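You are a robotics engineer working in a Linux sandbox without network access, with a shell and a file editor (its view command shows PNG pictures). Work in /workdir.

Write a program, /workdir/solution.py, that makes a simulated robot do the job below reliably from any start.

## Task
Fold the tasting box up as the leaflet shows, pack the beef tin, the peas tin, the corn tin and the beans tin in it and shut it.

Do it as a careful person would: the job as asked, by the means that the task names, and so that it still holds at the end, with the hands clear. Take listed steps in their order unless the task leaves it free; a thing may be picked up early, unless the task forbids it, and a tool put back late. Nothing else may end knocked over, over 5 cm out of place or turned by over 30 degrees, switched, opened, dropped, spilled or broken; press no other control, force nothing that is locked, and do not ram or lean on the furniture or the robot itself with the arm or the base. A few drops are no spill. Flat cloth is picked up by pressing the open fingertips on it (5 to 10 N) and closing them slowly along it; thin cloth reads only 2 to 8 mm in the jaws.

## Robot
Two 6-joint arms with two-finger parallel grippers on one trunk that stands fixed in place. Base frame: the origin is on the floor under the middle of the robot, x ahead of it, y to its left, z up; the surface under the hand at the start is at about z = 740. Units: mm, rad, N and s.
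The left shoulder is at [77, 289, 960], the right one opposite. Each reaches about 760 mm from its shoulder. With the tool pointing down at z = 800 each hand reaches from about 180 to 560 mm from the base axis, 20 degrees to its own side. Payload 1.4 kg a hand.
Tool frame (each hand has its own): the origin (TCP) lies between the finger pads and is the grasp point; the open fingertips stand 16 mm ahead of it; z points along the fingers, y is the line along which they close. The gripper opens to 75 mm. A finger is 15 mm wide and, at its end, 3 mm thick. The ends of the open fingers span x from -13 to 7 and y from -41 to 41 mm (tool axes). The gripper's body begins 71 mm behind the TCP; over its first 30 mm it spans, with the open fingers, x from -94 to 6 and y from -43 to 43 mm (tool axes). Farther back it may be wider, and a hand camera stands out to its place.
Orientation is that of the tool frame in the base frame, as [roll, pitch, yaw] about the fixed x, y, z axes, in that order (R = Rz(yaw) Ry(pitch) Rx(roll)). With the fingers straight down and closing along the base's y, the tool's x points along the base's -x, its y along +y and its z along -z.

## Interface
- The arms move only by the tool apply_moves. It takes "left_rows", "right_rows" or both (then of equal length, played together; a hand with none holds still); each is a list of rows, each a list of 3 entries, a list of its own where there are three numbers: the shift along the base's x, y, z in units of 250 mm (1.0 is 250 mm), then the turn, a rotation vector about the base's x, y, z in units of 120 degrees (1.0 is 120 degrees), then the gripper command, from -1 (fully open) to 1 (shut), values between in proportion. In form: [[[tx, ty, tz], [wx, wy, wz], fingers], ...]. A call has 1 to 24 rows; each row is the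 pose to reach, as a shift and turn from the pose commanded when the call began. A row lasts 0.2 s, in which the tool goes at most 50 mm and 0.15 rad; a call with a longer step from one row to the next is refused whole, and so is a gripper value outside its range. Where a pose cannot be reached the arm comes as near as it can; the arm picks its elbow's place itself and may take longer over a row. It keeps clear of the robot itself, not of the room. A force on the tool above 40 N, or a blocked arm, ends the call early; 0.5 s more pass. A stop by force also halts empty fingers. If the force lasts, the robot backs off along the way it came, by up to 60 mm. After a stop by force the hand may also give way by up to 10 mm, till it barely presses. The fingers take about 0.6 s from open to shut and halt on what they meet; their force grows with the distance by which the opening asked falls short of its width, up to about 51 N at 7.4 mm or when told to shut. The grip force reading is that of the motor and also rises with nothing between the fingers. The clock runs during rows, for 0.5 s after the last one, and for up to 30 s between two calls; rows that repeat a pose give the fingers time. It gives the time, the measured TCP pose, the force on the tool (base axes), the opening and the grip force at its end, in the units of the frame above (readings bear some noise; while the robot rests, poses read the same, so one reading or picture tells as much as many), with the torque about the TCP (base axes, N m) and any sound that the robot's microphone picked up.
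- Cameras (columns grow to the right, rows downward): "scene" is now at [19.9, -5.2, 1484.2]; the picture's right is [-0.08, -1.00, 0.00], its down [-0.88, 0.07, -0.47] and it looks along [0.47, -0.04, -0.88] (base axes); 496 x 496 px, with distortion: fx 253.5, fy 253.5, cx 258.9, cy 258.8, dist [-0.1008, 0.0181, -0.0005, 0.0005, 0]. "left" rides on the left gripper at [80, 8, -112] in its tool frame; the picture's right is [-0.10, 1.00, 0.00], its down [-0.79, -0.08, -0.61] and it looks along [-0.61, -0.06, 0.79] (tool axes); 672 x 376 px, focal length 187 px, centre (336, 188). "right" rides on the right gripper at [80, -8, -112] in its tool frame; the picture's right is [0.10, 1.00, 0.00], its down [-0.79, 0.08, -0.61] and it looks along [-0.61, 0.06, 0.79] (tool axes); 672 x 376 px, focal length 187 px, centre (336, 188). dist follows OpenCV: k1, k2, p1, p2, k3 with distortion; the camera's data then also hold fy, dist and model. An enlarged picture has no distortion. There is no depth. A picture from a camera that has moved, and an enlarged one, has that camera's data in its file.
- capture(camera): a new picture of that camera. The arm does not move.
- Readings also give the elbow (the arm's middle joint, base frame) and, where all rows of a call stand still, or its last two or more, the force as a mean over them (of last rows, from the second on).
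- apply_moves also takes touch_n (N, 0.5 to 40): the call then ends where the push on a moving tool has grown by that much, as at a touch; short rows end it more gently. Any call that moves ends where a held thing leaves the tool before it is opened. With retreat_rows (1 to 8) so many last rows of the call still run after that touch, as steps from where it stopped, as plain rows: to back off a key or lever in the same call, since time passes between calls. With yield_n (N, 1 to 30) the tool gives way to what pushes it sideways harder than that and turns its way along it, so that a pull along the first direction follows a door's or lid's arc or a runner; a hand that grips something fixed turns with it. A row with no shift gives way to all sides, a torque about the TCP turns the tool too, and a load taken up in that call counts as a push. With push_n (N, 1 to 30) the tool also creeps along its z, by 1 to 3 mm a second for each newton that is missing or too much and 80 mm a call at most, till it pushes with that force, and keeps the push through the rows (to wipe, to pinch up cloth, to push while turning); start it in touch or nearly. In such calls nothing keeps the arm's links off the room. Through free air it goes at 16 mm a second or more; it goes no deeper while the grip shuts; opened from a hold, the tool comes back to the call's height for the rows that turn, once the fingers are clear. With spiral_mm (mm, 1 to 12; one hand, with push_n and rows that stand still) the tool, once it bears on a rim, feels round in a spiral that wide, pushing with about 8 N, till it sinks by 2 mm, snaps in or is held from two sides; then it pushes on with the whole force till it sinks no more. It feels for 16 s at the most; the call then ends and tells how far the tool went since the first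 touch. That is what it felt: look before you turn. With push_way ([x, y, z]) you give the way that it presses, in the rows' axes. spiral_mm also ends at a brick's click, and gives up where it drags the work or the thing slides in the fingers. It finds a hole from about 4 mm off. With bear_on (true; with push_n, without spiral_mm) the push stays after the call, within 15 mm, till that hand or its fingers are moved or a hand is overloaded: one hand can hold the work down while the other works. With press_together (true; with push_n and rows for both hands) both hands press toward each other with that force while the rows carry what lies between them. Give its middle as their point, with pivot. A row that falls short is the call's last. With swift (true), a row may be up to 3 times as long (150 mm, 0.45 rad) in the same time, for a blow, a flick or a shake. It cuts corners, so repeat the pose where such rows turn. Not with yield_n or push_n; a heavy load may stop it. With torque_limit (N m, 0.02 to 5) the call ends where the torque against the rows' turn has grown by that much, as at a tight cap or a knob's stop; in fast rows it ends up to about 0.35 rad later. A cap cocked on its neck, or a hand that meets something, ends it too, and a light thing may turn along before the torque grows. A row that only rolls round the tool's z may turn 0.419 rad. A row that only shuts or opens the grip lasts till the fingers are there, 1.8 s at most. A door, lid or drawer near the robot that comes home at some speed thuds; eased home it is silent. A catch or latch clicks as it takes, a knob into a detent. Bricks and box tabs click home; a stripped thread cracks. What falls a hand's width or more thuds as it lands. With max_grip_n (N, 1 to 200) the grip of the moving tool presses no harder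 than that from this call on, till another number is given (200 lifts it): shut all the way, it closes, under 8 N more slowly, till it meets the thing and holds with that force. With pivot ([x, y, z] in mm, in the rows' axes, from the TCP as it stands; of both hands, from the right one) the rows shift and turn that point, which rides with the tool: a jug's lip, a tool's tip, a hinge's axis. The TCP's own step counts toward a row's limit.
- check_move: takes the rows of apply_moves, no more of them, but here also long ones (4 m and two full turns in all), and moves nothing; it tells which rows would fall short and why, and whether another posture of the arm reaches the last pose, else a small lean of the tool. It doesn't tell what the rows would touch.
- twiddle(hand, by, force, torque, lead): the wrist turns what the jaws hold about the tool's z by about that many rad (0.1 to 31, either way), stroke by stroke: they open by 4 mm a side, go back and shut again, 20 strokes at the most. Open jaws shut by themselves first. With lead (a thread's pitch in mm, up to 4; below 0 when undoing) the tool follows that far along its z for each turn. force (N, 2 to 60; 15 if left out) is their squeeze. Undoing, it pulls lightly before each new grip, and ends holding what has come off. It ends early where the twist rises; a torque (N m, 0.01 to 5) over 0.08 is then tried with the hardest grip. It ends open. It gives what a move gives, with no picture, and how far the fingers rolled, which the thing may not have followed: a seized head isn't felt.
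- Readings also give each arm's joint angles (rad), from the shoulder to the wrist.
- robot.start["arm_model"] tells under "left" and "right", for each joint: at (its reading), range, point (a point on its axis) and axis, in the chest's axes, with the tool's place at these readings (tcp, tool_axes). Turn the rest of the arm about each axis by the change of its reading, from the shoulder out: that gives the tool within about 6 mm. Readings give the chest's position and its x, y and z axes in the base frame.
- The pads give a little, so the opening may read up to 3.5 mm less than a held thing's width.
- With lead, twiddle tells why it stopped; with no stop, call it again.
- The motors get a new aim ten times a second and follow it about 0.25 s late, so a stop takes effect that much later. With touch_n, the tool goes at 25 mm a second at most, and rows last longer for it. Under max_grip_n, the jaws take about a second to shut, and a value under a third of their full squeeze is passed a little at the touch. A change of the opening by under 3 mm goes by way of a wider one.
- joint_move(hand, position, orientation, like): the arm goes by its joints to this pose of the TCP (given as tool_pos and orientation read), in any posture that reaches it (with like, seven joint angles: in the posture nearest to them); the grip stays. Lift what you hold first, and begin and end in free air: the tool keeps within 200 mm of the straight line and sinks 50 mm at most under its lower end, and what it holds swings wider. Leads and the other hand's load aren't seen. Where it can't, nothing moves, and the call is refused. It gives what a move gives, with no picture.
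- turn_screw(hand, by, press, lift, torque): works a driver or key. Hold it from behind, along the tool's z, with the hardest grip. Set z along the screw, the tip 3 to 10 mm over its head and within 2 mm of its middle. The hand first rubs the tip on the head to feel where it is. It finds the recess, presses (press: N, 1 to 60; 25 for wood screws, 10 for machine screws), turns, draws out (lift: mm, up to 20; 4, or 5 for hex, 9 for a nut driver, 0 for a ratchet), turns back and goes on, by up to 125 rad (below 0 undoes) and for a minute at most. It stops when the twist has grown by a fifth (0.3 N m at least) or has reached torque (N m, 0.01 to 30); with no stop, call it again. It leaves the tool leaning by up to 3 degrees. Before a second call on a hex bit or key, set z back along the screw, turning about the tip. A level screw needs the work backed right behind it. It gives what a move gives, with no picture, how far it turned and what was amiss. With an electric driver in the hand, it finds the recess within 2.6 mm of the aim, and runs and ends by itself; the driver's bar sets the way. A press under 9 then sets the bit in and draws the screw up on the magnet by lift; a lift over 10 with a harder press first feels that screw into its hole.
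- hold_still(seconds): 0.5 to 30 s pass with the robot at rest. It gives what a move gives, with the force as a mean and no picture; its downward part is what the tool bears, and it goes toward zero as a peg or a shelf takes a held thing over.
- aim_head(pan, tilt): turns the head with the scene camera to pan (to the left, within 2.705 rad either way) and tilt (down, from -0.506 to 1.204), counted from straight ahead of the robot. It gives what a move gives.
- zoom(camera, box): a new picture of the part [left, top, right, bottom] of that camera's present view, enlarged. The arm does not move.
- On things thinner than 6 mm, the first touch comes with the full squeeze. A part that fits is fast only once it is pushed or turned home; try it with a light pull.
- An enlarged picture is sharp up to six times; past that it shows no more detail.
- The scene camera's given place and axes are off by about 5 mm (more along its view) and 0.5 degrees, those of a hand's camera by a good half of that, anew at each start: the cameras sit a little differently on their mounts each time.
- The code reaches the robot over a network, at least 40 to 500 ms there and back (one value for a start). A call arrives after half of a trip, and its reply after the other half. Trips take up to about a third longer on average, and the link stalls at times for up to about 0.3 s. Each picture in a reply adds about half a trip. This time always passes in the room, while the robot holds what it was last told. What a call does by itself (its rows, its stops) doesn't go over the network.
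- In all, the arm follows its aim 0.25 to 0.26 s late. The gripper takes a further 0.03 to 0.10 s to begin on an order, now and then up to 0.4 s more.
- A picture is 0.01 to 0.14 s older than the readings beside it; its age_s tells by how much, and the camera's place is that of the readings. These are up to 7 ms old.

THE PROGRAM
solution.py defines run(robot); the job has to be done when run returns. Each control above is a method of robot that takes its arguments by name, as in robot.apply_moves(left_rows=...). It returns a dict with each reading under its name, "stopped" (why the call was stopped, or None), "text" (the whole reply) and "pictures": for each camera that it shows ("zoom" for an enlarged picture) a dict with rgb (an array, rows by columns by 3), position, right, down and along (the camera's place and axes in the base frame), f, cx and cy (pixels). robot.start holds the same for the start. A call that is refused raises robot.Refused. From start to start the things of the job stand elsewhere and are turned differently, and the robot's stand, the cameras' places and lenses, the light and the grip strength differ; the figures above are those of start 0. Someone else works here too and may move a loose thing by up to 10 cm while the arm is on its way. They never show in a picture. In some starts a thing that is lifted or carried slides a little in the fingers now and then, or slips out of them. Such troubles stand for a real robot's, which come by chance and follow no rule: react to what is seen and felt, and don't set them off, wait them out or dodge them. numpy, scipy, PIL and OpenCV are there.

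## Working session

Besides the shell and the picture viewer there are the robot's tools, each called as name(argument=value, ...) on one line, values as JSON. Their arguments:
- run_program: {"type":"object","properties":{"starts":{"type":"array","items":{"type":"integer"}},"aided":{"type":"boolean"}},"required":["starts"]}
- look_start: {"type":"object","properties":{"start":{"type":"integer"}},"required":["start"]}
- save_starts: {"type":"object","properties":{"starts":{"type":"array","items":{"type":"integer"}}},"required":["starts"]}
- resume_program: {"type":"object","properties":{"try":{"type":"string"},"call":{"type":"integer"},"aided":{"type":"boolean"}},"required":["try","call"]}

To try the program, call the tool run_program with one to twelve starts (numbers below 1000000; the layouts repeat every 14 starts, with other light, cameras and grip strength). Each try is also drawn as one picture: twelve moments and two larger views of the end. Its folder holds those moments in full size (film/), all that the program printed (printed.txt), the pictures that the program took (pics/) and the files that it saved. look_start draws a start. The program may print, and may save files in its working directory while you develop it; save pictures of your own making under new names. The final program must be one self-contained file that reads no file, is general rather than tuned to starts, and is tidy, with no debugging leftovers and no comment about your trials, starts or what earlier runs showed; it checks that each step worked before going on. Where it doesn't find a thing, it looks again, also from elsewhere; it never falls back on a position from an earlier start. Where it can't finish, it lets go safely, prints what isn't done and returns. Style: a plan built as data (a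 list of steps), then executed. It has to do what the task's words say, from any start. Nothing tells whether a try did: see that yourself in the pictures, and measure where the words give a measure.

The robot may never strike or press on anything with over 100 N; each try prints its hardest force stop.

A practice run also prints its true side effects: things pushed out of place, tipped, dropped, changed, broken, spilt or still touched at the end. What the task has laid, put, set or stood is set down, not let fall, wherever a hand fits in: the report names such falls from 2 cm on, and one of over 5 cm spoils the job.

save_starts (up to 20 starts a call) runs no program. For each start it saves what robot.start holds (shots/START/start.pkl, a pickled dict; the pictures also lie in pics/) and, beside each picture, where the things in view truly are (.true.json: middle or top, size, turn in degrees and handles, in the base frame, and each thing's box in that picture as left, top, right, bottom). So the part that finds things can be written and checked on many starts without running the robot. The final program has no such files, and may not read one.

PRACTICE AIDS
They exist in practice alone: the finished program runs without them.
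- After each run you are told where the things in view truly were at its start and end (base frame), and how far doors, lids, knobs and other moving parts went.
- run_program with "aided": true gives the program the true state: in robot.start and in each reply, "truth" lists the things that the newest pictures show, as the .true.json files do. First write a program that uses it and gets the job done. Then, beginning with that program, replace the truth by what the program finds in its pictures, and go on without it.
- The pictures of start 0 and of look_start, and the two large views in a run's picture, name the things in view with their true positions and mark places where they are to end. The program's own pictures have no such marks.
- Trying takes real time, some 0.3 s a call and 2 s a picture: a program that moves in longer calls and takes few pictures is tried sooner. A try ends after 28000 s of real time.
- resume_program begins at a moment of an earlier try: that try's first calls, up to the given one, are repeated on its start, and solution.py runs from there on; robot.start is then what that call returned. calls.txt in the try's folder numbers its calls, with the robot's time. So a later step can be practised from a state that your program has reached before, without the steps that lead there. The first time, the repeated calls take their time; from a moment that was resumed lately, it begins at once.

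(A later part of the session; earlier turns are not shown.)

```bash
cd /workdir && cat src/c_vision.py src/d_job.py
```

```text
# ---------------------------------------------------------------- pictures

class Picture:
    """A camera's picture with its place; `colours` and `brightness` are given per pixel."""

    def __init__(self, shot):
        self.position = np.array(shot["position"], float)
        self.axes = Rotation.from_matrix(np.column_stack([shot["right"], shot["down"], shot["along"]])).as_matrix()
        self.focal = np.array([shot["f"], shot.get("fy", shot["f"])])
        self.centre = np.array([shot["cx"], shot["cy"]]) - 0.5
        self.distortion = shot.get("dist")
        self.rgb = cv2.GaussianBlur(shot["rgb"].astype(np.float32), (0, 0), 0.6)
        self.brightness = self.rgb.mean(axis=2)
        self.colours = np.log((self.rgb[..., ::2] + 8) / (self.rgb[..., 1:2] + 8))
        self.clear = np.ones_like(self.brightness)

    def project(self, points, position=None, axes=None):
        position, axes = (self.position, self.axes) if position is None else (position, axes)
        rays = (points - position) @ axes
        plane = rays[..., :2] / np.maximum(rays[..., 2:], 1.0)
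        if self.distortion is not None:
            k1, k2, p1, p2, k3 = self.distortion
            x, y, r = plane[..., 0], plane[..., 1], (plane ** 2).sum(axis=-1)
            scale = 1 + k1 * r + k2 * r ** 2 + k3 * r ** 3
            plane = np.stack([x * scale + 2 * p1 * x * y + p2 * (r + 2 * x * x),
                              y * scale + p1 * (r + 2 * y * y) + 2 * p2 * x * y], axis=-1)
        return self.centre + self.focal * plane

    def scale(self, point):
        """Pixels per mm at that point."""
        return self.focal[0] / max(1.0, (point - self.position) @ self.axes[:, 2])

    def sample(self, layer, pixels):
        pixels = pixels.astype(np.float32)
        return cv2.remap(layer, pixels[..., 0], pixels[..., 1], cv2.INTER_LINEAR)

    def from_above(self, layer, height, cell):
        """The layer on a level grid over the table (rows along x, columns along y), and the grid."""
        x, y = np.meshgrid(np.arange(60, 880, cell), np.arange(-600, 640, cell), indexing="ij")
        grid = np.stack([x, y, np.full(x.shape, height)], axis=-1)
        return self.sample(layer, self.project(grid)), grid

    def paint(self, canvas, points, value=255):
        """Fill the convex hull of the points' image."""
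        pixels = np.clip(self.project(points.reshape(-1, 3)), -4000, 4000)
        cv2.fillConvexPoly(canvas, cv2.convexHull((16 * pixels).round().astype(np.int32)), value, cv2.LINE_AA, 4)

    def canvas(self):
        return np.zeros(self.brightness.shape, np.uint8)

    def white(self):
        return np.median(self.colours[self.brightness > np.percentile(self.brightness, 75)], axis=0)

    def likeness(self, colour):
        """From -1 to 1: whether a pixel has the hue of `colour` and about half its strength or more."""
        colour = np.float32(colour)
        share = self.colours @ colour / (colour @ colour)
        astray = np.linalg.norm(self.colours - share[..., None] * colour, axis=2) / norm(colour)
        return np.clip(3 * (share - 0.3 - astray), -1, 1) * self.clear


def climb(score, start, moves, scales):
    """Pattern search: the nearby values with the best score, and that score."""
    best, top = np.array(start, float), score(start)
    for scale in scales:
        for _ in range(8):
            before = top
            for move in [sign * scale * move for move in moves for sign in (1, -1)]:
                while (value := score(best + move)) > top:
                    best, top = best + move, value
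            if top == before:
                break
    return best, top


# ---------------------------------------------------------------- seeing the flat blank

def outline_marks():
    """Points along the blank's longer edges and their outward normals, in the box frame."""
    points, normals = [], []
    for a, b in zip(BLANK_OUTLINE, np.roll(BLANK_OUTLINE, -1, axis=0)):
        length, (du, dv) = norm(b - a), unit(b - a)
        if length >= 12:
            for along in np.linspace(2.5, length - 2.5, int(length / 4)):
                points.append((a[0] + du * along, a[1] + dv * along, CARD))
                normals.append((dv, -du, 0))
    return np.array(points), np.array(normals)


def card_edges(picture, pixels, normals, reach):
    """Where card gives way to the table along each normal, and whether it does."""
    along = np.arange(-reach - 3, reach + 3.1, 0.5)
    probes = pixels[:, None] + normals[:, None] * along[:, None]
    blue, bright, brown = (picture.sample(layer, probes) for layer in (
        np.ascontiguousarray(picture.rgb[..., 2]), picture.brightness,
        picture.colours[..., 0] - picture.colours[..., 1]))
    rise = (blue[:, 7:-5] - blue[:, 5:-7]) * (
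        (brown[:, :-12] - brown[:, 12:] > 0.2) & (bright[:, :-12] > 45) & (bright[:, 12:] > 60))
    return pixels + normals * along[6:-6][rise.argmax(axis=1), None], rise.max(axis=1) > 5


def camera_over_blank(picture, box, reaches):
    """The camera's place and axes in the box frame, from the flat blank's outline, or None."""
    points, normals = outline_marks()
    points, normals = box.origin + points @ box.axes.T, normals @ box.axes.T
    points[((picture.position - points) * normals).sum(axis=1) > 0, 2] -= CARD
    tangents = np.cross(UP, normals)

    def camera(change):
        return picture.position + change[:3], matrix_of(change[3:] / 100) @ picture.axes

    change = np.zeros(6)
    for reach in reaches:
        pixels = picture.project(points, *camera(change))
        across = (picture.project(points + tangents, *camera(change)) - pixels)[:, ::-1] * (-1, 1)
        across /= np.linalg.norm(across, axis=1, keepdims=True) + 1e-9
        edges, found = card_edges(picture, pixels, across, reach)
        if found.sum() < 60:
            return None
        fit = least_squares(lambda x: np.r_[((picture.project(points, *camera(x)) - edges) * across)
                                            .sum(axis=1)[found], 0.03 * x],
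                            change, loss="cauchy", f_scale=max(0.5, reach / 6))
        change = fit.x
    position, axes = camera(change)
    good = (np.abs(fit.fun) < 1).sum() > max(60, 0.7 * found.sum())
    return (box.axes.T @ (position - box.origin), box.axes.T @ axes) if good else None


# ---------------------------------------------------------------- seeing the box

RANGES = {"side": (0, 115), "ear": (-50, 130), "wall": (0, 100), "top": (-10, 100),
          "lid": (-15, 100), "tuck": (-10, 110), "wing": (0, 120)}


def card_layer(picture):
    """From -1 (table) to 1 (card)."""
    share = (picture.colours[..., 0] - picture.colours[..., 1]) / (CARD_COLOUR[0] - CARD_COLOUR[1])
    return np.float32(np.clip(4 * (share - 0.55), -1, 1) * picture.clear)


def rim_layer(picture):
    """High where the dark flutes show in a cut edge."""
    around = cv2.medianBlur(picture.brightness.astype(np.uint8), 15).astype(np.float32) + 5
    darker = cv2.GaussianBlur(np.abs(1 - (picture.brightness + 5) / around), (0, 0), 0.8)
    return np.float32((np.clip(darker / 0.12, 0, 2) - 0.7) * picture.clear)


def fluted_edges():
    """For each panel, the corners at which its cut edges across the flutes begin."""
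    return {name: [i for i, (a, b) in enumerate(zip(panel.outline, panel.outline[1:] + panel.outline[:1]))
                   if abs(b[1] - a[1]) > 1.5 * abs(b[0] - a[0]) and max(abs(a[0]), abs(b[0])) > 100]
            for name, panel in PANELS.items()}


FLUTED = fluted_edges()


def draw_box(picture, box):
    """The box as the picture should show it: where there is card, and where fluted edges."""
    card, rims = picture.canvas(), picture.canvas()
    for name, slab in sorted(box.slabs().items(), key=lambda item: item[1][..., 2].max()):
        picture.paint(card, slab)
        picture.paint(rims, slab, 0)
        for i in FLUTED[name]:
            rim = slab[:, [i, (i + 1) % slab.shape[1]]]
            if np.cross(rim[0, 1] - rim[0, 0], rim[1, 0] - rim[0, 0]) @ unit(picture.position - rim[0, 0]) > 0:
                picture.paint(rims, rim)
    return card, rims


def fit_box(pictures, guess, creases):
    """The box that suits the pictures best, with its pose and the named creases left free, and its score."""
    layers = [(picture, card_layer(picture), rim_layer(picture), 255 * picture.scale(guess.origin) ** 2)
              for picture in pictures]
    start = np.r_[guess.pose, [guess[crease] for crease in creases]]

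    limits = np.reshape([RANGES[crease.split()[-1]] for crease in creases], (-1, 2)).T

    def build(values):
        return Box(*values[:3], {**guess.angles, **dict(zip(creases, np.clip(values[3:], *limits)))})

    def score(values):
        total = -0.3 * np.abs(values - start)[3:].sum()
        for picture, card_seen, rims_seen, area in layers:
            card, rims = draw_box(picture, build(values))
            total += (np.vdot(card_seen, np.float32(card)) + np.vdot(rims_seen, np.float32(rims))) / area
        return total

    singles = np.diag([1, 1, 0.4] + [1.5] * len(creases))
    pairs = [singles[3 + i] - singles[3 + creases.index(PANELS[crease].parent)]
             for i, crease in enumerate(creases) if PANELS[crease].parent in creases]
    values, _ = climb(score, start, singles[:3], (4, 2))
    for i, crease in 2 * list(enumerate(creases, 3)):
        tries = [np.r_[values[:i], angle, values[i + 1:]] for angle in np.arange(*limits[:, i - 3], 3)]
        values = max(tries + [values], key=score)
    values, top = climb(score, values, [*singles, *pairs], (2, 1, 0.5, 0.25))
    return build(values), top


def misfit(picture, box):
    """By how much the card's outline is off the box's, on average; large if too little shows."""
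    card, _ = draw_box(picture, box)
    width = 2 * int(8 * picture.scale(box.origin)) + 1
    band = (cv2.morphologyEx(card, cv2.MORPH_GRADIENT, np.ones((width, width))) > 127) & (picture.clear > 0)
    wrong = band & (card_layer(picture) * (card - 127.5) < -64)
    return 16 * wrong.sum() / band.sum() if band.sum() > 300 * width * picture.scale(box.origin) / 2 else 16.0


def search_box(picture, shape):
    """The rough pose of a box folded like `shape`, wherever it lies."""
    cell = 4.0
    seen, grid = picture.from_above(card_layer(picture), TABLE + CARD, cell)
    card, _ = picture.from_above(np.float32(draw_box(picture, shape)[0] > 127), TABLE + CARD, cell)
    middle = (shape.origin[1::-1] - grid[0, 0, 1::-1]) / cell
    best = (-np.inf,)
    for turn in range(-180, 180, 4):
        warp = cv2.getRotationMatrix2D(tuple(middle), turn, 1)
        warp[:, 2] += 90 - middle
        inside = cv2.warpAffine(card, warp, (181, 181))
        ring = cv2.dilate(inside, np.ones((9, 9))) - inside
        match = cv2.filter2D(seen, -1, inside / inside.sum() - ring / ring.sum(), borderType=cv2.BORDER_CONSTANT)
        best = max(best, (match.max(), *grid.reshape(-1, 3)[match.argmax(), :2], shape.pose[2] + turn))
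    return Box(best[1], best[2], (best[3] + 180) % 360 - 180, shape.angles)


def front_edge(picture):
    """The x from which on the white table top is seen."""
    white = (np.linalg.norm(picture.colours, axis=2) < 0.12) & (
        picture.brightness > 0.65 * np.percentile(picture.brightness, 80))
    seen, grid = picture.from_above(np.float32(white), TABLE, 3.0)
    runs = cv2.erode(seen, np.ones((7, 1)), anchor=(0, 0))[:, np.abs(grid[0, :, 1] - 50) < 250] > 0.5
    return float(np.percentile(grid[runs.argmax(axis=0), 0, 0][runs.any(axis=0)], 30))


# ---------------------------------------------------------------- seeing the tins

def fit_tin(picture, name, build, start, moves):
    """The tin, of those that `build` makes of some values, that suits the picture best,
    and how well its coloured top and its white label do, from -1 to 1."""
    like = np.float32(picture.likeness(TIN_COLOURS[name]))
    lettered = np.maximum(like, -0.1)

    def drawn(tin):
        parts = picture.canvas(), picture.canvas(), picture.canvas()
        for part, corners in zip(parts, (TIN_CORNERS * TIN_TOP, TIN_CORNERS[4:] * TIN_TOP, TIN_CORNERS[4:] * TIN_LABEL)):
            picture.paint(part, tin.centre + corners @ tin.axes.T)
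        return cv2.subtract(parts[0], parts[1]), cv2.subtract(parts[1], parts[2]), parts[2]

    def score(values):
        sides, rim, _ = drawn(build(values))
        return np.vdot(like, np.float32(rim)) + 0.5 * np.vdot(lettered, np.float32(sides))

    tin = build(climb(score, start, moves, (8, 4, 2, 1, 0.5, 0.25))[0])
    sides, rim, label = ((part > 127) & (picture.clear > 0) for part in drawn(tin))
    scale = picture.scale(tin.centre)
    if min(rim.sum(), label.sum()) < 500 * scale ** 2:
        return tin, -1.0
    body = sides | rim
    around = (cv2.dilate(np.uint8(body), np.ones((2 * int(8 * scale) + 1,) * 2)) > 0) & ~body
    paper = (np.linalg.norm(picture.colours, axis=2) < 0.25) & (picture.brightness > 0.8 * picture.brightness[rim].mean())
    return tin, float(min((like[rim].mean() - like[around].mean()) / 2, 2.5 * paper[label].mean()))


def lying_tin(picture, name, base):
    """The tin lying on a surface at height `base`, wherever the picture shows it, or None."""
    cell = 2.0
    seen, grid = picture.from_above(np.float32(picture.likeness(TIN_COLOURS[name]) > 0), base + TIN[2], cell)
    radius = np.hypot(*np.mgrid[-32:33, -32:33]) * cell
    kernel = np.float32(np.select([radius < 17, radius < 42, radius < 50, radius < 64], [-1.5, 1, 0, -1]))
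    match = cv2.filter2D(seen, -1, kernel)
    for _ in range(3):
        peak = grid.reshape(-1, 3)[match.argmax()]
        match[np.linalg.norm(grid - peak, axis=2) < 50] = -np.inf
        tin, quality = max((fit_tin(picture, name, lambda v: Tin(np.r_[v[:2], base + TIN[2] / 2], yawed(v[2])),
                                    np.r_[peak[:2], yaw], np.diag([1, 1, 2])) for yaw in (0, 60, 120)),
                           key=lambda found: found[1])
        if quality > 0.45:
            return tin
    return None


# ---------------------------------------------------------------- what the robot knows

# Balls that cover the hand and wrist: middle in the tool frame, counted from the tip, and radius.
HAND_BALLS = [((-10, 25, -20), 30), ((-10, -25, -20), 30), ((-35, 0, -65), 65), ((-45, 0, -110), 75),
              ((85, 0, -140), 40), ((30, 0, -160), 35), ((-44, 0, -180), 55), ((-44, 0, -250), 85)]
# Poses from which a hand's camera sees the blank: tip, lean, tilt and the camera's side.
SURVEY = [((120, 0, 100), 20, 0, 180), ((50, -10, 60), 22, 0, 180), ((0, -70, 80), 0, 0, 130),
          ((90, 45, 60), 0, 0, 180), ((110, 120, 60), 21, 12, 180), ((30, 120, 130), 20, 20, 270),
          ((30, 50, 120), 20, 45, 270), ((40, 0, 60), 0, 0, 270), ((10, -90, 80), 22, -15, 270),
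          ((20, -60, 70), 25, 15, 270), ((20, -130, 60), 0, 18, 260), ((90, -100, 60), 25, 15, 300),
          ((30, -20, 70), 25, 5, 215), ((230, -60, 70), 0, 0, 230), ((250, 20, 80), 0, 0, 275)]


class Eyes:
    """Takes pictures and puts them where the cameras truly are."""

    def __init__(self, hands):
        self.hands, self.whites = hands, {}
        self.head_turn, self.head_shift = np.eye(3), np.zeros(3)
        hands.call("aim_head", pan=0.0, tilt=1.1)
        self.overview = self.capture("scene")

    def capture(self, camera):
        return self.placed(camera, self.hands.call("capture", camera=camera)["pictures"][camera])

    def zoom(self, points, margin):
        """The head's enlarged picture of the part of the table round these points."""
        pixels = self.overview.project(points.reshape(-1, 3))
        low, high = pixels.min(axis=0), pixels.max(axis=0)
        half = (high - low).max() / 2 + margin * self.overview.scale(points.reshape(-1, 3).mean(axis=0))
        size = self.overview.brightness.shape[0]
        half = int(np.clip(half, size / 12, size / 2))
        left, top = np.clip((low + high) / 2 - half, 0, size - 2 * half).astype(int).tolist()
        reply = self.hands.call("zoom", camera="scene", box=[left, top, left + 2 * half, top + 2 * half])
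        return self.placed("scene", reply["pictures"]["zoom"])

    def placed(self, camera, shot):
        picture = Picture(shot)
        picture.colours -= self.whites.setdefault(camera, picture.white())
        if camera == "scene":
            picture.position = self.head_turn @ picture.position + self.head_shift
            picture.axes = self.head_turn @ picture.axes
            self.hide_arms(picture)
        else:
            read = self.hands.reading(camera)
            picture.fixing = read.axes.T @ (picture.position - read.point), read.axes.T @ picture.axes
            picture.joints, picture.read = self.hands.joints(camera), read
            picture.position, picture.axes = self.hand_camera(camera, picture)
        return picture

    def hand_camera(self, hand, picture):
        arm = self.hands.arms[hand]
        tool, turn = arm.corrected(picture.read, picture.joints, 1), matrix_of(arm.mount[3:])
        return (tool.point + tool.axes @ (turn @ picture.fixing[0] + arm.mount[:3]),
                tool.axes @ turn @ picture.fixing[1])

    def hide_arms(self, picture):
        for hand in HANDS:
            tool = self.hands.actual(hand)
            balls = [(tool.point + tool.axes @ middle, radius) for middle, radius in HAND_BALLS]
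            balls += [(middle, 65) for middle in np.linspace(balls[-1][0], self.hands.reply[hand + "_elbow"], 7)]
            for middle, radius in balls:
                cv2.circle(picture.clear, picture.project(middle).astype(int).tolist(),
                           int(radius * picture.scale(middle)), 0, -1)

    def calibrate(self, box, head_view, views):
        """Find the arms' offsets, the camera mounts and head's place that make all views of the
        flat blank agree. Gives the blank's pose and how many views of each hand were used."""
        arms = self.hands.arms
        priors = np.tile(np.r_[0.012, 0.012, 0.012, 0.05, 0.03, 0.02, [12] * 3, [2.5] * 3, [0.005] * 3], 2)

        def adopt(values):
            for hand, part in zip(HANDS, np.split(values[3:] * priors, 2)):
                arms[hand].offsets, arms[hand].shift, arms[hand].mount = np.split(part, [6, 9])
            return Box(*(box.pose + values[:3]))

        def gap(blank, seen, position, axes, lever):
            turn = blank.axes @ seen[1] @ axes.T
            return np.r_[blank.origin + blank.axes @ seen[0] + turn @ lever - position - lever, 150 * rotvec(turn)]

        def residuals(values):
            blank = adopt(values)
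            gaps = [gap(blank, head_seen, head_view.position, head_view.axes, np.zeros(3)) / [6, 6, 8, 1.3, 1.3, 1.3]]
            for hand, picture, seen in sights:
                position, axes = self.hand_camera(hand, picture)
                gaps.append(gap(blank, seen, position, axes, picture.read.point - position) / 1.1)
            return np.concatenate(gaps + [values[3:]])

        head_seen = camera_over_blank(head_view, box, (8, 4, 3))
        if head_seen is None:
            raise Hitch("the blank's outline is not clear from the head")
        values, blank = np.zeros(33), box
        for reaches in ((28, 16, 8, 4, 3), (8, 4, 3)):
            sights = []
            for hand, picture in views:
                picture.position, picture.axes = self.hand_camera(hand, picture)
                if (seen := camera_over_blank(picture, blank, reaches)) is not None:
                    sights.append((hand, picture, seen))
            values = least_squares(residuals, values, loss="soft_l1", f_scale=2, max_nfev=15).x
            blank = adopt(values)
        turn = blank.axes @ head_seen[1] @ head_view.axes.T
        shift = blank.origin + blank.axes @ head_seen[0] - turn @ head_view.position
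        self.head_turn, self.head_shift = turn @ self.head_turn, turn @ self.head_shift + shift
        self.overview = self.capture("scene")
        return blank, min(sum(sight[0] == hand for sight in sights) for hand in HANDS)


class Job:
    """The hands, the eyes and what was last seen."""

    def __init__(self, robot):
        self.hands = Hands(robot)
        self.hands.park()
        self.eyes = Eyes(self.hands)
        self.edge = front_edge(self.eyes.overview)
        self.box = search_box(self.eyes.overview, Box(400, 0, 0))
        self.tins, self.notes = {}, {}

    def box_pictures(self, *boxes):
        corners = np.concatenate([slab.reshape(-1, 3) for box in boxes for slab in box.slabs().values()])
        pictures = [self.eyes.zoom(corners, 35)]
        for picture in pictures:
            front = picture.project(np.array([(x, y, TABLE) for x in (60, self.edge + 5) for y in (-400, 400)]))
            cv2.fillConvexPoly(picture.clear, cv2.convexHull(front.astype(np.int32)), 0)
        return pictures

    def see_box(self, shape=None):
        """Measure the box's pose and the creases in `shape`, which may have come to the angles
        given there. Search for the box if it is not where it was."""
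        shape, pose = shape or {}, self.box.pose
        shapes = [self.box.angles] + [{**self.box.angles, **shape}] * bool(shape)
        for _ in range(3):
            guesses = [Box(*pose, angles) for angles in shapes]
            pictures = self.box_pictures(*guesses)
            box, _ = max((fit_box(pictures, guess, list(shape)) for guess in guesses), key=lambda found: found[1])
            if misfit(pictures[0], box) < 2:
                self.box = box
                return box
            pose = search_box(self.eyes.capture("scene"), guesses[-1]).pose
        raise Hitch("the box is not seen in the shape it should have")

    def tin_pictures(self, missing):
        """Pictures in which to look for the tins that are still missing, the likeliest first."""
        for sign in (1, -1):
            places = [self.tins[name].centre for name in missing if name in self.tins]
            if places := [place for place in places if sign * place[1] > 0]:
                yield self.eyes.zoom(np.array(places), 110)
        for y in (250, -200):
            yield self.eyes.zoom(np.array([450.0, y, TABLE]), 300)
        for hand in HANDS:
            self.hands.approach(hand, Box(330, 0, 0).way(hand, (260, 0, 150), pointing(), NEAR))
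            picture = self.eyes.capture(hand)
            self.hands.park()
            yield picture

    def tin_in(self, picture, name):
        """The tin as the picture shows it, on the table or on the box's floor, or None."""
        tin = lying_tin(picture, name, TABLE)
        if tin is not None and np.all(np.abs(self.box.local("right", tin.centre)[:2]) < (85, 72)):
            return lying_tin(picture, name, TABLE + CARD)
        return tin

    def see_tins(self, names):
        missing = list(names)
        pictures = self.tin_pictures(missing)
        while missing:
            if (picture := next(pictures, None)) is None:
                raise Hitch(f"the {missing[0]} is not to be seen")
            for name in list(missing):
                if (tin := self.tin_in(picture, name)) is not None:
                    self.tins[name] = tin
                    missing.remove(name)
```

```bash
cd /workdir; cat mk.py ed.py lg.sh sm.sh x3.py; ls runs | tail -20
```

```text
#!/usr/bin/env python3
# mk.py [final] [KEY=value ...] [resume=RUNDIR:step-substring]
import sys,glob,pickle,numpy as np,py_compile
src=''.join(open(f).read() for f in sorted(glob.glob('/workdir/src/[a-y]_*.py')))
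if 'final' not in sys.argv:
    o=dict(CHECK='False',TRUE_ANGLES='False',TRUE_TINS='False',TIPS='False',TRIES='9',CALS='None',STOP_AFTER='None',RESUME='None')
    def plain(x):
        if isinstance(x,dict): return {k:plain(v) for k,v in x.items()}
        if isinstance(x,(list,tuple)): return [plain(v) for v in x]
        return x.tolist() if hasattr(x,'tolist') else x
    extra=''
    for a in sys.argv[1:]:
        k,v=a.split('=',1)
        if k=='resume':
            d,name=v.split(':'); f=open(glob.glob(f'/workdir/runs/{d}*/state.pkl')[0],'rb')
            while name not in (st:=pickle.load(f))['step']: pass
            def plain(x):
                if isinstance(x,dict): return {k:plain(v) for k,v in x.items()}
                if isinstance(x,(list,tuple)): return [plain(v) for v in x]
                return x.tolist() if hasattr(x,'tolist') else x
            o['RESUME']=repr(plain(st)); print('resume at call',st['n'],st['step'])
        elif k=='cals': o['CALS']=repr(plain(pickle.load(open('/workdir/data/cals.pkl','rb'))))
        elif k=='exp': extra=open(v).read()
        else: o[k]=v
    src+='\n'+''.join(f'{k}={v}\n' for k,v in o.items())+open('/workdir/src/z_dev.py').read()+extra
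open('/workdir/solution.py','w').write(src); py_compile.compile('/workdir/solution.py',doraise=True)
def sub(path,a,b,n=1):
    path='/workdir/src/'+[f for f in __import__('os').listdir('/workdir/src') if f.startswith(path)][0]
    s=open(path).read(); assert a in s,(path,a); open(path,'w').write(s.replace(a,b) if n==0 else s.replace(a,b,n))
def block(path,start,end,new):
    path='/workdir/src/'+[f for f in __import__('os').listdir('/workdir/src') if f.startswith(path)][0]
    s=open(path).read(); a=s.index(start); b=s.index(end,a+1) if end else len(s); open(path,'w').write(s[:a]+new+s[b:])
#!/bin/bash
# lg.sh run_start from-pattern [lines]  : compact log view
grep -v "take_beari\|park:\|withdraw" /workdir/runs/$1/log.txt | grep -A${3:-40} -m1 -- "$2" | sed 's/ |$//' | cut -c1-${4:-150}
#!/bin/bash
# sm.sh run : summary for every start
for d in /workdir/runs/$1_*; do echo "## $(basename $d)"; grep "^===\|^!!\|STOP\|SHORT\|FAILED\|REFUSED\|Error\|^END" $d/log.txt | grep -v "Not done" | sed 's/^=== \(.*\) (call \([0-9]*\), .*/>\2 \1/; s/fold \(up\|in\) the //; s/ p\[.*|//' | cut -c1-${2:-120} | tr '\n' ';' | cut -c1-${3:-1500}; echo; done

def experiment(job):
    hands=job.hands
    for _ in range(3):
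        try: make_ready(job,Step("",None,(),None,{},blank_place)); break
        except Hitch as e: withdraw(job)
    edge=133.5
    for hand,T in (("right",[(36,12,0),(36,12,1),(36,12,2),(50,15,1),(50,15,2),(50,12,1.5)]),("left",[(26,10,1),(26,10,2),(44,16,2),(44,12,1),(60,16,1.5)])):
      hold_down(job,OTHER[hand],(42,-15)); name0=hand+" side"
      for depth,lean0,k in T:
        def pad(u,w,lean=lean0): return job.box.way(hand,(u,0,w),pointing(lean,0),NEAR,38,finger=(1,0,0))
        name="%s d%d l%d k%.1f"%(hand,depth,lean0,k)
        loc=lambda:job.box.local(hand,hands.fingertip(hand,pad(0,0)))
        ln=lambda:np.degrees(np.arcsin(-(job.box.axes.T@hands.actual(hand).axes[:,2])[0]*SIGN[hand]))
        try:
            hands.approach(hand,pad(edge+12,30),clearance=70); hands.go(hand,pad(edge+12,8),rest=1); hands.go(hand,pad(edge+12,0),step=4)
            hands.go(hand,pad(edge+12,0),rest=8,push_n=4,push_way=DOWN,slack=90); w0=loc()[2]; a0=tangles()[name0]
            hands.go(hand,pad(edge-depth,0),step=6,slack=120,push_n=4,push_way=DOWN)
            tip=loc(); out="%s set%.1f table%.1f at%s L%.0f F%s:"%(name,a0,w0,F1(tip),ln(),I(job.box.axes.T@hands.reply[hand+"_force"])); best=0; w0=tip[2]
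            for w in np.arange(3,50,2.5):
                th=np.degrees(np.arcsin(np.clip((loc()[2]-w0+2)/47,0,1)))
                hands.go(hand,pad(edge-depth-47*(1-cos(th)),w,lean0-k*th),step=5,slack=120); a=tangles()[name0]; tip=loc(); F=job.box.axes.T@hands.reply[hand+"_force"]
                if a<best-3 or (tip[0]<edge-depth+10 and a<3): out+=" SLIP"; break
                best=max(a,best); last=F
                if a>1: out+=" %.0f>%.0f(L%.0f)"%(tip[2]-w0,a,ln())
                if a>32: out+=" OK"; break
            hands.go(hand,[pad(edge,w+5),pad(edge+15,w+5),pad(edge+15,50)],slack=90); hands.anchor(hand)
            log("X",out,"F",I(last),"rest %.1f"%tangles()[name0])
            if tangles()[name0]>3: break
        except Hitch as e:
            log("X",name,e); withdraw(job); job.see_box(); hold_down(job,OTHER[hand],(42,-15))
      withdraw(job); job.see_box({name0:10})
PLAN[1:]=[Step("exp",experiment,(),lambda job:False,{},None,(),1)]
061_start10
061_start3
061_start9
062_start0
062_start10
062_start3
062_start5
062_start9
063_start10
063_start5
064_start3
064_start5
064_start9
065_start3
065_start5
066_start0
066_start10
066_start3
066_start5
066_start9
```

View /workdir/start0/pics/000_scene.png

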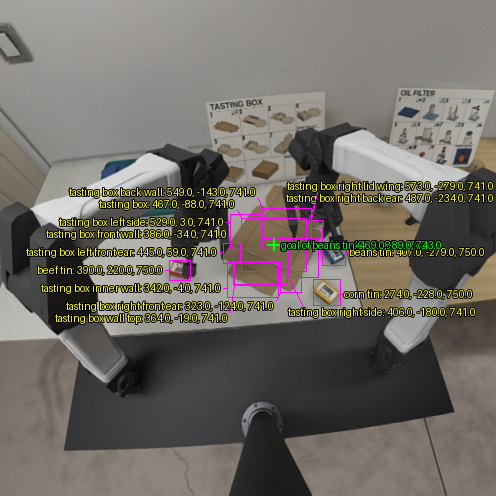

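```bash
cd /workdir && grep -n "6\.7\|TIP\b" lib2.py lib.py st2.py st3.py | head -20; grep -n "def tabs\|def latch\|69" st2.py st3.py e1[0-5].py | head; ./lg.sh 066_start0 "roll the inner" 60 170
```

```text
st2.py:74:        v=-69+34*sn(ph); w=48+34*cs(ph)
e13.py:6:    I=lambda w:way(h,(40,-69,w),Z(15),(0,-1,0))
=== roll the inner wall down into its slots (call 413, 762 s real, 490 s robot)
[414] TIN beef scene [389,222,72] d[-0.8,2.0,0.0,0.5]
[414] TIN peas scene [491,266,-15] d[-1.0,2.0,0.0,0.5]
[415] TIN corn scene [333,-354,9] d[2.2,4.5,0.0,1.0]
[415] TIN beans scene [408,-275,23] d[0.8,4.2,0.0,0.5]
[417] slide_box:1031 r p[92,1,79] e[-1,1,2] F[0,0,1] o36
[419] slide_box:1032 r p[93,0,33] e[-1,0,1] F[0,0,1] o36
[421] slide_box:1033 r p[89,0,33] e[-5,0,1] F[-2,3,4] o2 | RS=88 RFE=77 FW=21
[423] slide_box:1034 r p[84,-21,33] e[-1,1,1] F[0,6,3] o2 | FW=20 box[399,-9,0]
[425] slide_box:1035 r p[85,-21,32] e[-1,2,0] F[3,-4,1] o36 | RS=82 RFE=69 FW=24
[434] SEE FAILED [398.0,0.0,0.0] d[-1.0,9.0,0.0] mis3.5 FW=45/24 WT=16/34 IW=0/5 LS=76/72 RS=77/82 16s
!! roll the inner wall down into its slots: the box is not seen in the shape it should have
[435] SEE [400.2,-5.8,0.4] d[1.2,3.2,0.4] mis0.4 FW=39/24 WT=14/34 IW=0/5 LS=75/72 LFE=67/67 RS=82/82 RFE=69/69 12s
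[437] hold_down:1047 l p[-37,-16,61] e[-2,-1,1] F[-1,0,1] o0
[439] hold_down:1048 l p[-36,-15,15] e[-1,0,0] F[0,-1,2] o0
[441] hold_down:1049 l p[-35,-18,-3] e[0,-3,-18] F[-4,0,12] o0
[442] SEE [400.0,-5.8,0.5] d[1.0,3.2,0.5] mis0.4 FW=39/24 WT=14/34 IW=0/5 2s
[444] roll_front:1205 r p[23,-155,118] e[3,0,-2] F[2,-2,-1] o0
[446] roll_front:1209 r p[26,-132,54] e[6,-4,-1] F[2,-3,0] o0 | RS=80 WT=37 FW=31
[448] roll_front:1211 r p[21,-103,72] e[1,-3,-1] F[1,-2,0] o0 | RS=74 RFE=75 LFE=72 LS=70 FW=52
[450] roll_front:1211 r p[20,-77,78] e[0,-3,0] F[2,-4,0] o0 | RFE=80 LFE=79 WT=50 FW=64 IW=8
[452] roll_front:1211 r p[20,-58,74] e[0,-4,-1] F[2,-4,2] o0 | RFE=88 LFE=90 WT=53 FW=77
[454] roll_front:1214 r p[19,-59,63] e[-1,0,3] F[2,-1,5] o41 | RS=77 RFE=104 LFE=107 LS=75 WT=57 FW=88 IW=11
[456] roll_front:1214 r p[20,-56,51] e[0,1,3] F[1,-2,8] o45 | RS=84 RFE=101 LFE=104 LS=83 WT=69 IW=15
[458] roll_front:1214 r p[20,-57,38] e[0,0,2] F[0,-2,8] o44 | RS=88 RFE=90 LFE=92 LS=89 WT=87 FW=86
[460] roll_front:1214 r p[20,-57,33] e[0,0,2] F[3,-6,6] o38 | RS=90 LFE=90 WT=98 FW=89 IW=17 box[399,-11,0]
[462] roll_front:1214 r p[19,-60,27] e[-1,0,3] F[2,-2,9] o33 | IW=30
[464] roll_front:1214 r p[17,-62,25] e[-3,0,6] F[0,1,0] o29 | IW=42 STOP stopped in row 2 (right hand): the held thing left the tool; the commanded pose is now the measur
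[466] roll_front:1214 r p[18,-63,21] e[-2,-1,3] F[1,-3,8] o26 | IW=48
[468] roll_front:1217 r p[16,-61,7] e[-4,3,2] F[2,-3,4] o30 | IW=56
[470] roll_front:1218 r p[16,-71,7] e[-4,-1,3] F[0,1,8] o9 | WT=70 IW=110
[472] roll_front:1221 r p[19,-72,5] e[-1,-2,1] F[0,0,1] o30 | IW=108
[474] roll_front:1222 r p[46,-67,59] e[1,3,-5] F[-1,0,-1] o30
[477] roll_front:1225 r p[38,-68,76] e[-2,1,1] F[1,0,1] o0
[479] roll_front:1226 r p[38,-69,63] e[-2,0,3] F[-1,1,1] o0
[481] roll_front:1226 r p[39,-69,61] e[-2,0,3] F[0,-1,1] o0
[483] roll_front:1228 r p[39,-71,49] e[-3,-2,-9] F[2,1,10] o0
[485] roll_front:1228 r p[39,-71,49] e[0,0,0] F[2,1,10] o0
[487] roll_front:1228 r p[39,-72,48] e[0,0,-1] F[5,-1,16] o0
[489] roll_front:1228 r p[39,-72,48] e[0,0,0] F[6,2,21] o0 | box[399,-13,0]
[498] SEE [401.2,-10.2,0.5] d[2.2,2.8,0.5] mis0.4 FW=90/90 WT=90/70 IW=90/107 LS=90/88 LFE=90/90 RS=90/89 RFE=90/90 15s
=== fold the lid's right wing (call 498, 946 s real, 599 s robot)
[499] TIN beef scene [389,222,72] d[-0.8,1.8,0.0,0.5]
[499] TIN peas scene [491,266,-15] d[-1.2,2.0,0.0,0.5]
[500] TIN corn scene [333,-354,9] d[2.2,4.5,0.0,1.0]
[500] TIN beans scene [408,-275,23] d[0.8,4.2,0.0,0.5]
[502] slide_box:1031 r p[87,-2,79] e[0,-2,2] F[2,-2,1] o36
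[504] slide_box:1032 r p[85,0,35] e[-1,0,3] F[1,0,2] o36
[506] slide_box:1032 r p[86,0,33] e[-2,0,3] F[-1,1,2] o36
[508] slide_box:1033 r p[86,0,31] e[-2,0,2] F[1,-3,2] o2
[510] slide_box:1034 r p[78,-66,31] e[1,1,1] F[1,5,6] o2 | IW=107 box[335,-5,0]
[512] slide_box:1035 r p[78,-67,29] e[1,0,-1] F[-2,2,0] o36
[516] SEE [337.5,-3.2,0.8] d[2.5,1.8,0.8] mis0.4 WT=90/70 IW=90/107 2s
[518] hold_down:1047 l p[-47,189,63] e[-2,-1,3] F[-1,1,2] o0
[520] hold_down:1048 l p[-45,189,17] e[0,-1,2] F[0,0,2] o0
[522] hold_down:1049 l p[-45,188,-2] e[0,-2,-17] F[-5,-4,10] o0
[523] SEE [337.5,-3.2,0.9] d[2.5,2.8,0.9] mis0.3 WT=90/70 IW=90/107 2s
[525] fold_flap:1092 r p[115,193,40] e[1,-2,3] F[0,0,1] o37
[527] loosen:1066 r p[113,197,16] e[-1,2,4] F[1,-7,1] o36
[529] loosen:1067 r p[113,194,9] e[-1,-1,5] F[0,-1,2] o36
[531] loosen:1068 r p[114,193,3] e[-1,-2,-1] F[0,0,7] o36
```

```bash
cd /workdir && sed -n 1,60p chk.py | cut -c1-220; ls runs/066_start0 runs/066_start0/pics | head -40
```

```text
import sys
exec(open('cal10.py').read()); exec(open('lib2.py').read().replace('open("log.txt","w")','sys.stdout')); exec(open('model.py').read())
from PIL import ImageDraw
ARM={h:Arm(CAL['model'][h]) for h in HANDS}
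def hand(op):
    P={}
    zs=np.r_[np.arange(16,-30,-2.),np.arange(-30,-72,-4.)]
    for sg in(1,-1):
        L=[]
        for z in zs:
            x0=np.interp(-z,[-16,-8,65],[-6,-13,-94]); t=np.interp(-z,[-16,13,26,71],[3,6,12,19])
            for x in np.linspace(x0,7,max(3,int((7-x0)/4))): L+=[(x,sg*op/2,z),(x,sg*(op/2+t),z)]
        P['f%+d'%sg]=np.array(L)
    g=lambda a,b,n:np.linspace(a,b,n)
    P['body']=np.array([(x,y,z) for x in g(-94,6,14) for y in g(-45,45,13) for z in(-71,-86,-101)]+[(-44+32*np.cos(a),32*np.sin(a),z) for a in g(0,6,12) for z in g(-101,-200,8)])
    P['cam']=np.array([(x,y,z) for x in g(65,102,4) for y in g(-22,22,4) for z in g(-105,-148,4)]+[(x,0,-145) for x in g(-10,65,8)])
    return P
def dist(X,name,T):
    R,t=T[name]; L=(X-t)@R; poly=np.array(PANELS[name][3],np.float32); a=poly; b=np.roll(poly,-1,0); d=b-a
    s=np.clip(((L[:,None,:2]-a)*d).sum(2)/(d*d).sum(1),0,1); e=np.linalg.norm(L[:,None,:2]-a-s[...,None]*d,axis=2).min(1)
    y=L[:,None,1]; x=L[:,None,0]; ins=(((a[:,1]>y)!=(b[:,1]>y))&(x<a[:,0]+(y-a[:,1])*d[:,0]/np.where(d[:,1]==0,1e-9,d[:,1]))).sum(1)%2==1
    return np.hypot(np.where(ins,0,e),np.maximum(np.abs(L[:,2]-1.5)-1.5,0))
AB=lambda n:''.join(w[0] for w in n.split()).upper() if n not in("lid","floor") else n.upper()
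FULL={AB(n):n for n in PANELS}
def A(**k): return {FULL[a]:v for a,v in k.items()}
def ikq(h,w,O=(410,0),yaw=0):
    B=rot([0,0,1],yaw-90); R=B@w[1]; p=np.array([*O,740.])+B@w[0]-16*R[:,2]
    best=None
    for q6 in(0,1.5,-1.5):
        q,e=ARM[h].ik(p,R,[.6,.7,1.6,.6,1.57,q6],n=60)
        if best is None or e<best[1]-.1: best=q,e
        if e<.1: break
    q,e=best; m=np.degrees(np.minimum(q-ARM[h].range[:,0],ARM[h].range[:,1]-q)); return q,e,m
def check(h,w,ang,tag='',lim=7,**k):
    T=folded(ang); o=''
    for part,P in hand(w[2]).items():
        X=w[0]+(P-[0,0,16])@w[1].T
        if X[:,2].min()<(lim+10 if part[0]!='f' else 0): o+=' %s-table %.0f'%(part,X[:,2].min())
        for n in PANELS:
            d=dist(X,n,T)
            if d.min()<lim:
                up=16-P[d<d.min()+.3,2]; o+=' %s-%s %.0f@%.0f'%(part,AB(n),d.min(),up.min())+('-%.0f'%up.max() if up.max()>up.min()+2 else '')
    q,e,m=ikq(h,w,**k); print(tag,np.round(w[0]).astype(int),'IK%s j%d:%.0f'%(' FAIL%.0f'%e if e>.5 else '',m.argmin()+1,m.min()),o)
def draw(items,out='pics/m.png',S=1.6,size=480,c=(0,0,50)):
    """items: list of (ang,[ways],view) view: 'u','v','w' or vector"""
    ims=[]
    for ang,ws,view in items:
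        V={'u':np.array([[0,1,0],[0,0,-1]]),'v':np.array([[1,0,0],[0,0,-1]]),'w':np.array([[1,0,0],[0,-1,0]]),'i':np.array([[.8,.6,0],[.3,-.4,-.87]])}[view]
        im=Image.new('RGB',(size,size),'white'); d=ImageDraw.Draw(im); f=lambda X:(np.array(X)-c)@V.T*S+size/2
        for w in ws:
            for part,P in hand(w[2]).items():
                for u,v in f(w[0]+(P-[0,0,16])@w[1].T): d.point((u,v),fill={'b':'gray','c':'green'}.get(part[0],'blue'))
                if part[0]=='f': d.polygon([tuple(x) for x in cv2.convexHull(f(w[0]+(P-[0,0,16])@w[1].T).astype(np.float32))[:,0]],outline='blue')
        T=folded(ang)
        for n,(_,_,_,o) in PANELS.items():
            X=np.c_[o,np.full(len(o),1.5)]@T[n][0].T+T[n][1]; d.polygon([tuple(x) for x in f(X)],outline='brown')
        ims.append(np.array(im))
    Image.fromarray(np.hstack(ims)).save(out)
def D(a): return np.array([-np.sin(np.radians(a)),np.cos(np.radians(a)),0])
runs/066_start0:
calls.txt
film
film.png
log.txt
pics
printed.txt
rec.pkl
solution.py
state.pkl

runs/066_start0/pics:
000_left.json
000_left.png
000_right.json
000_right.png
000_scene.json
000_scene.png
007_scene.json
007_scene.png
010_scene.json
010_scene.png
011_zoom.json
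011_zoom.png
016_zoom.json
016_zoom.png
017_zoom.json
017_zoom.png
018_zoom.json
018_zoom.png
023_left.json
023_left.png
047_zoom.json
047_zoom.png
051_right.json
051_right.png
072_zoom.json
072_zoom.png
111_zoom.json
111_zoom.png
```

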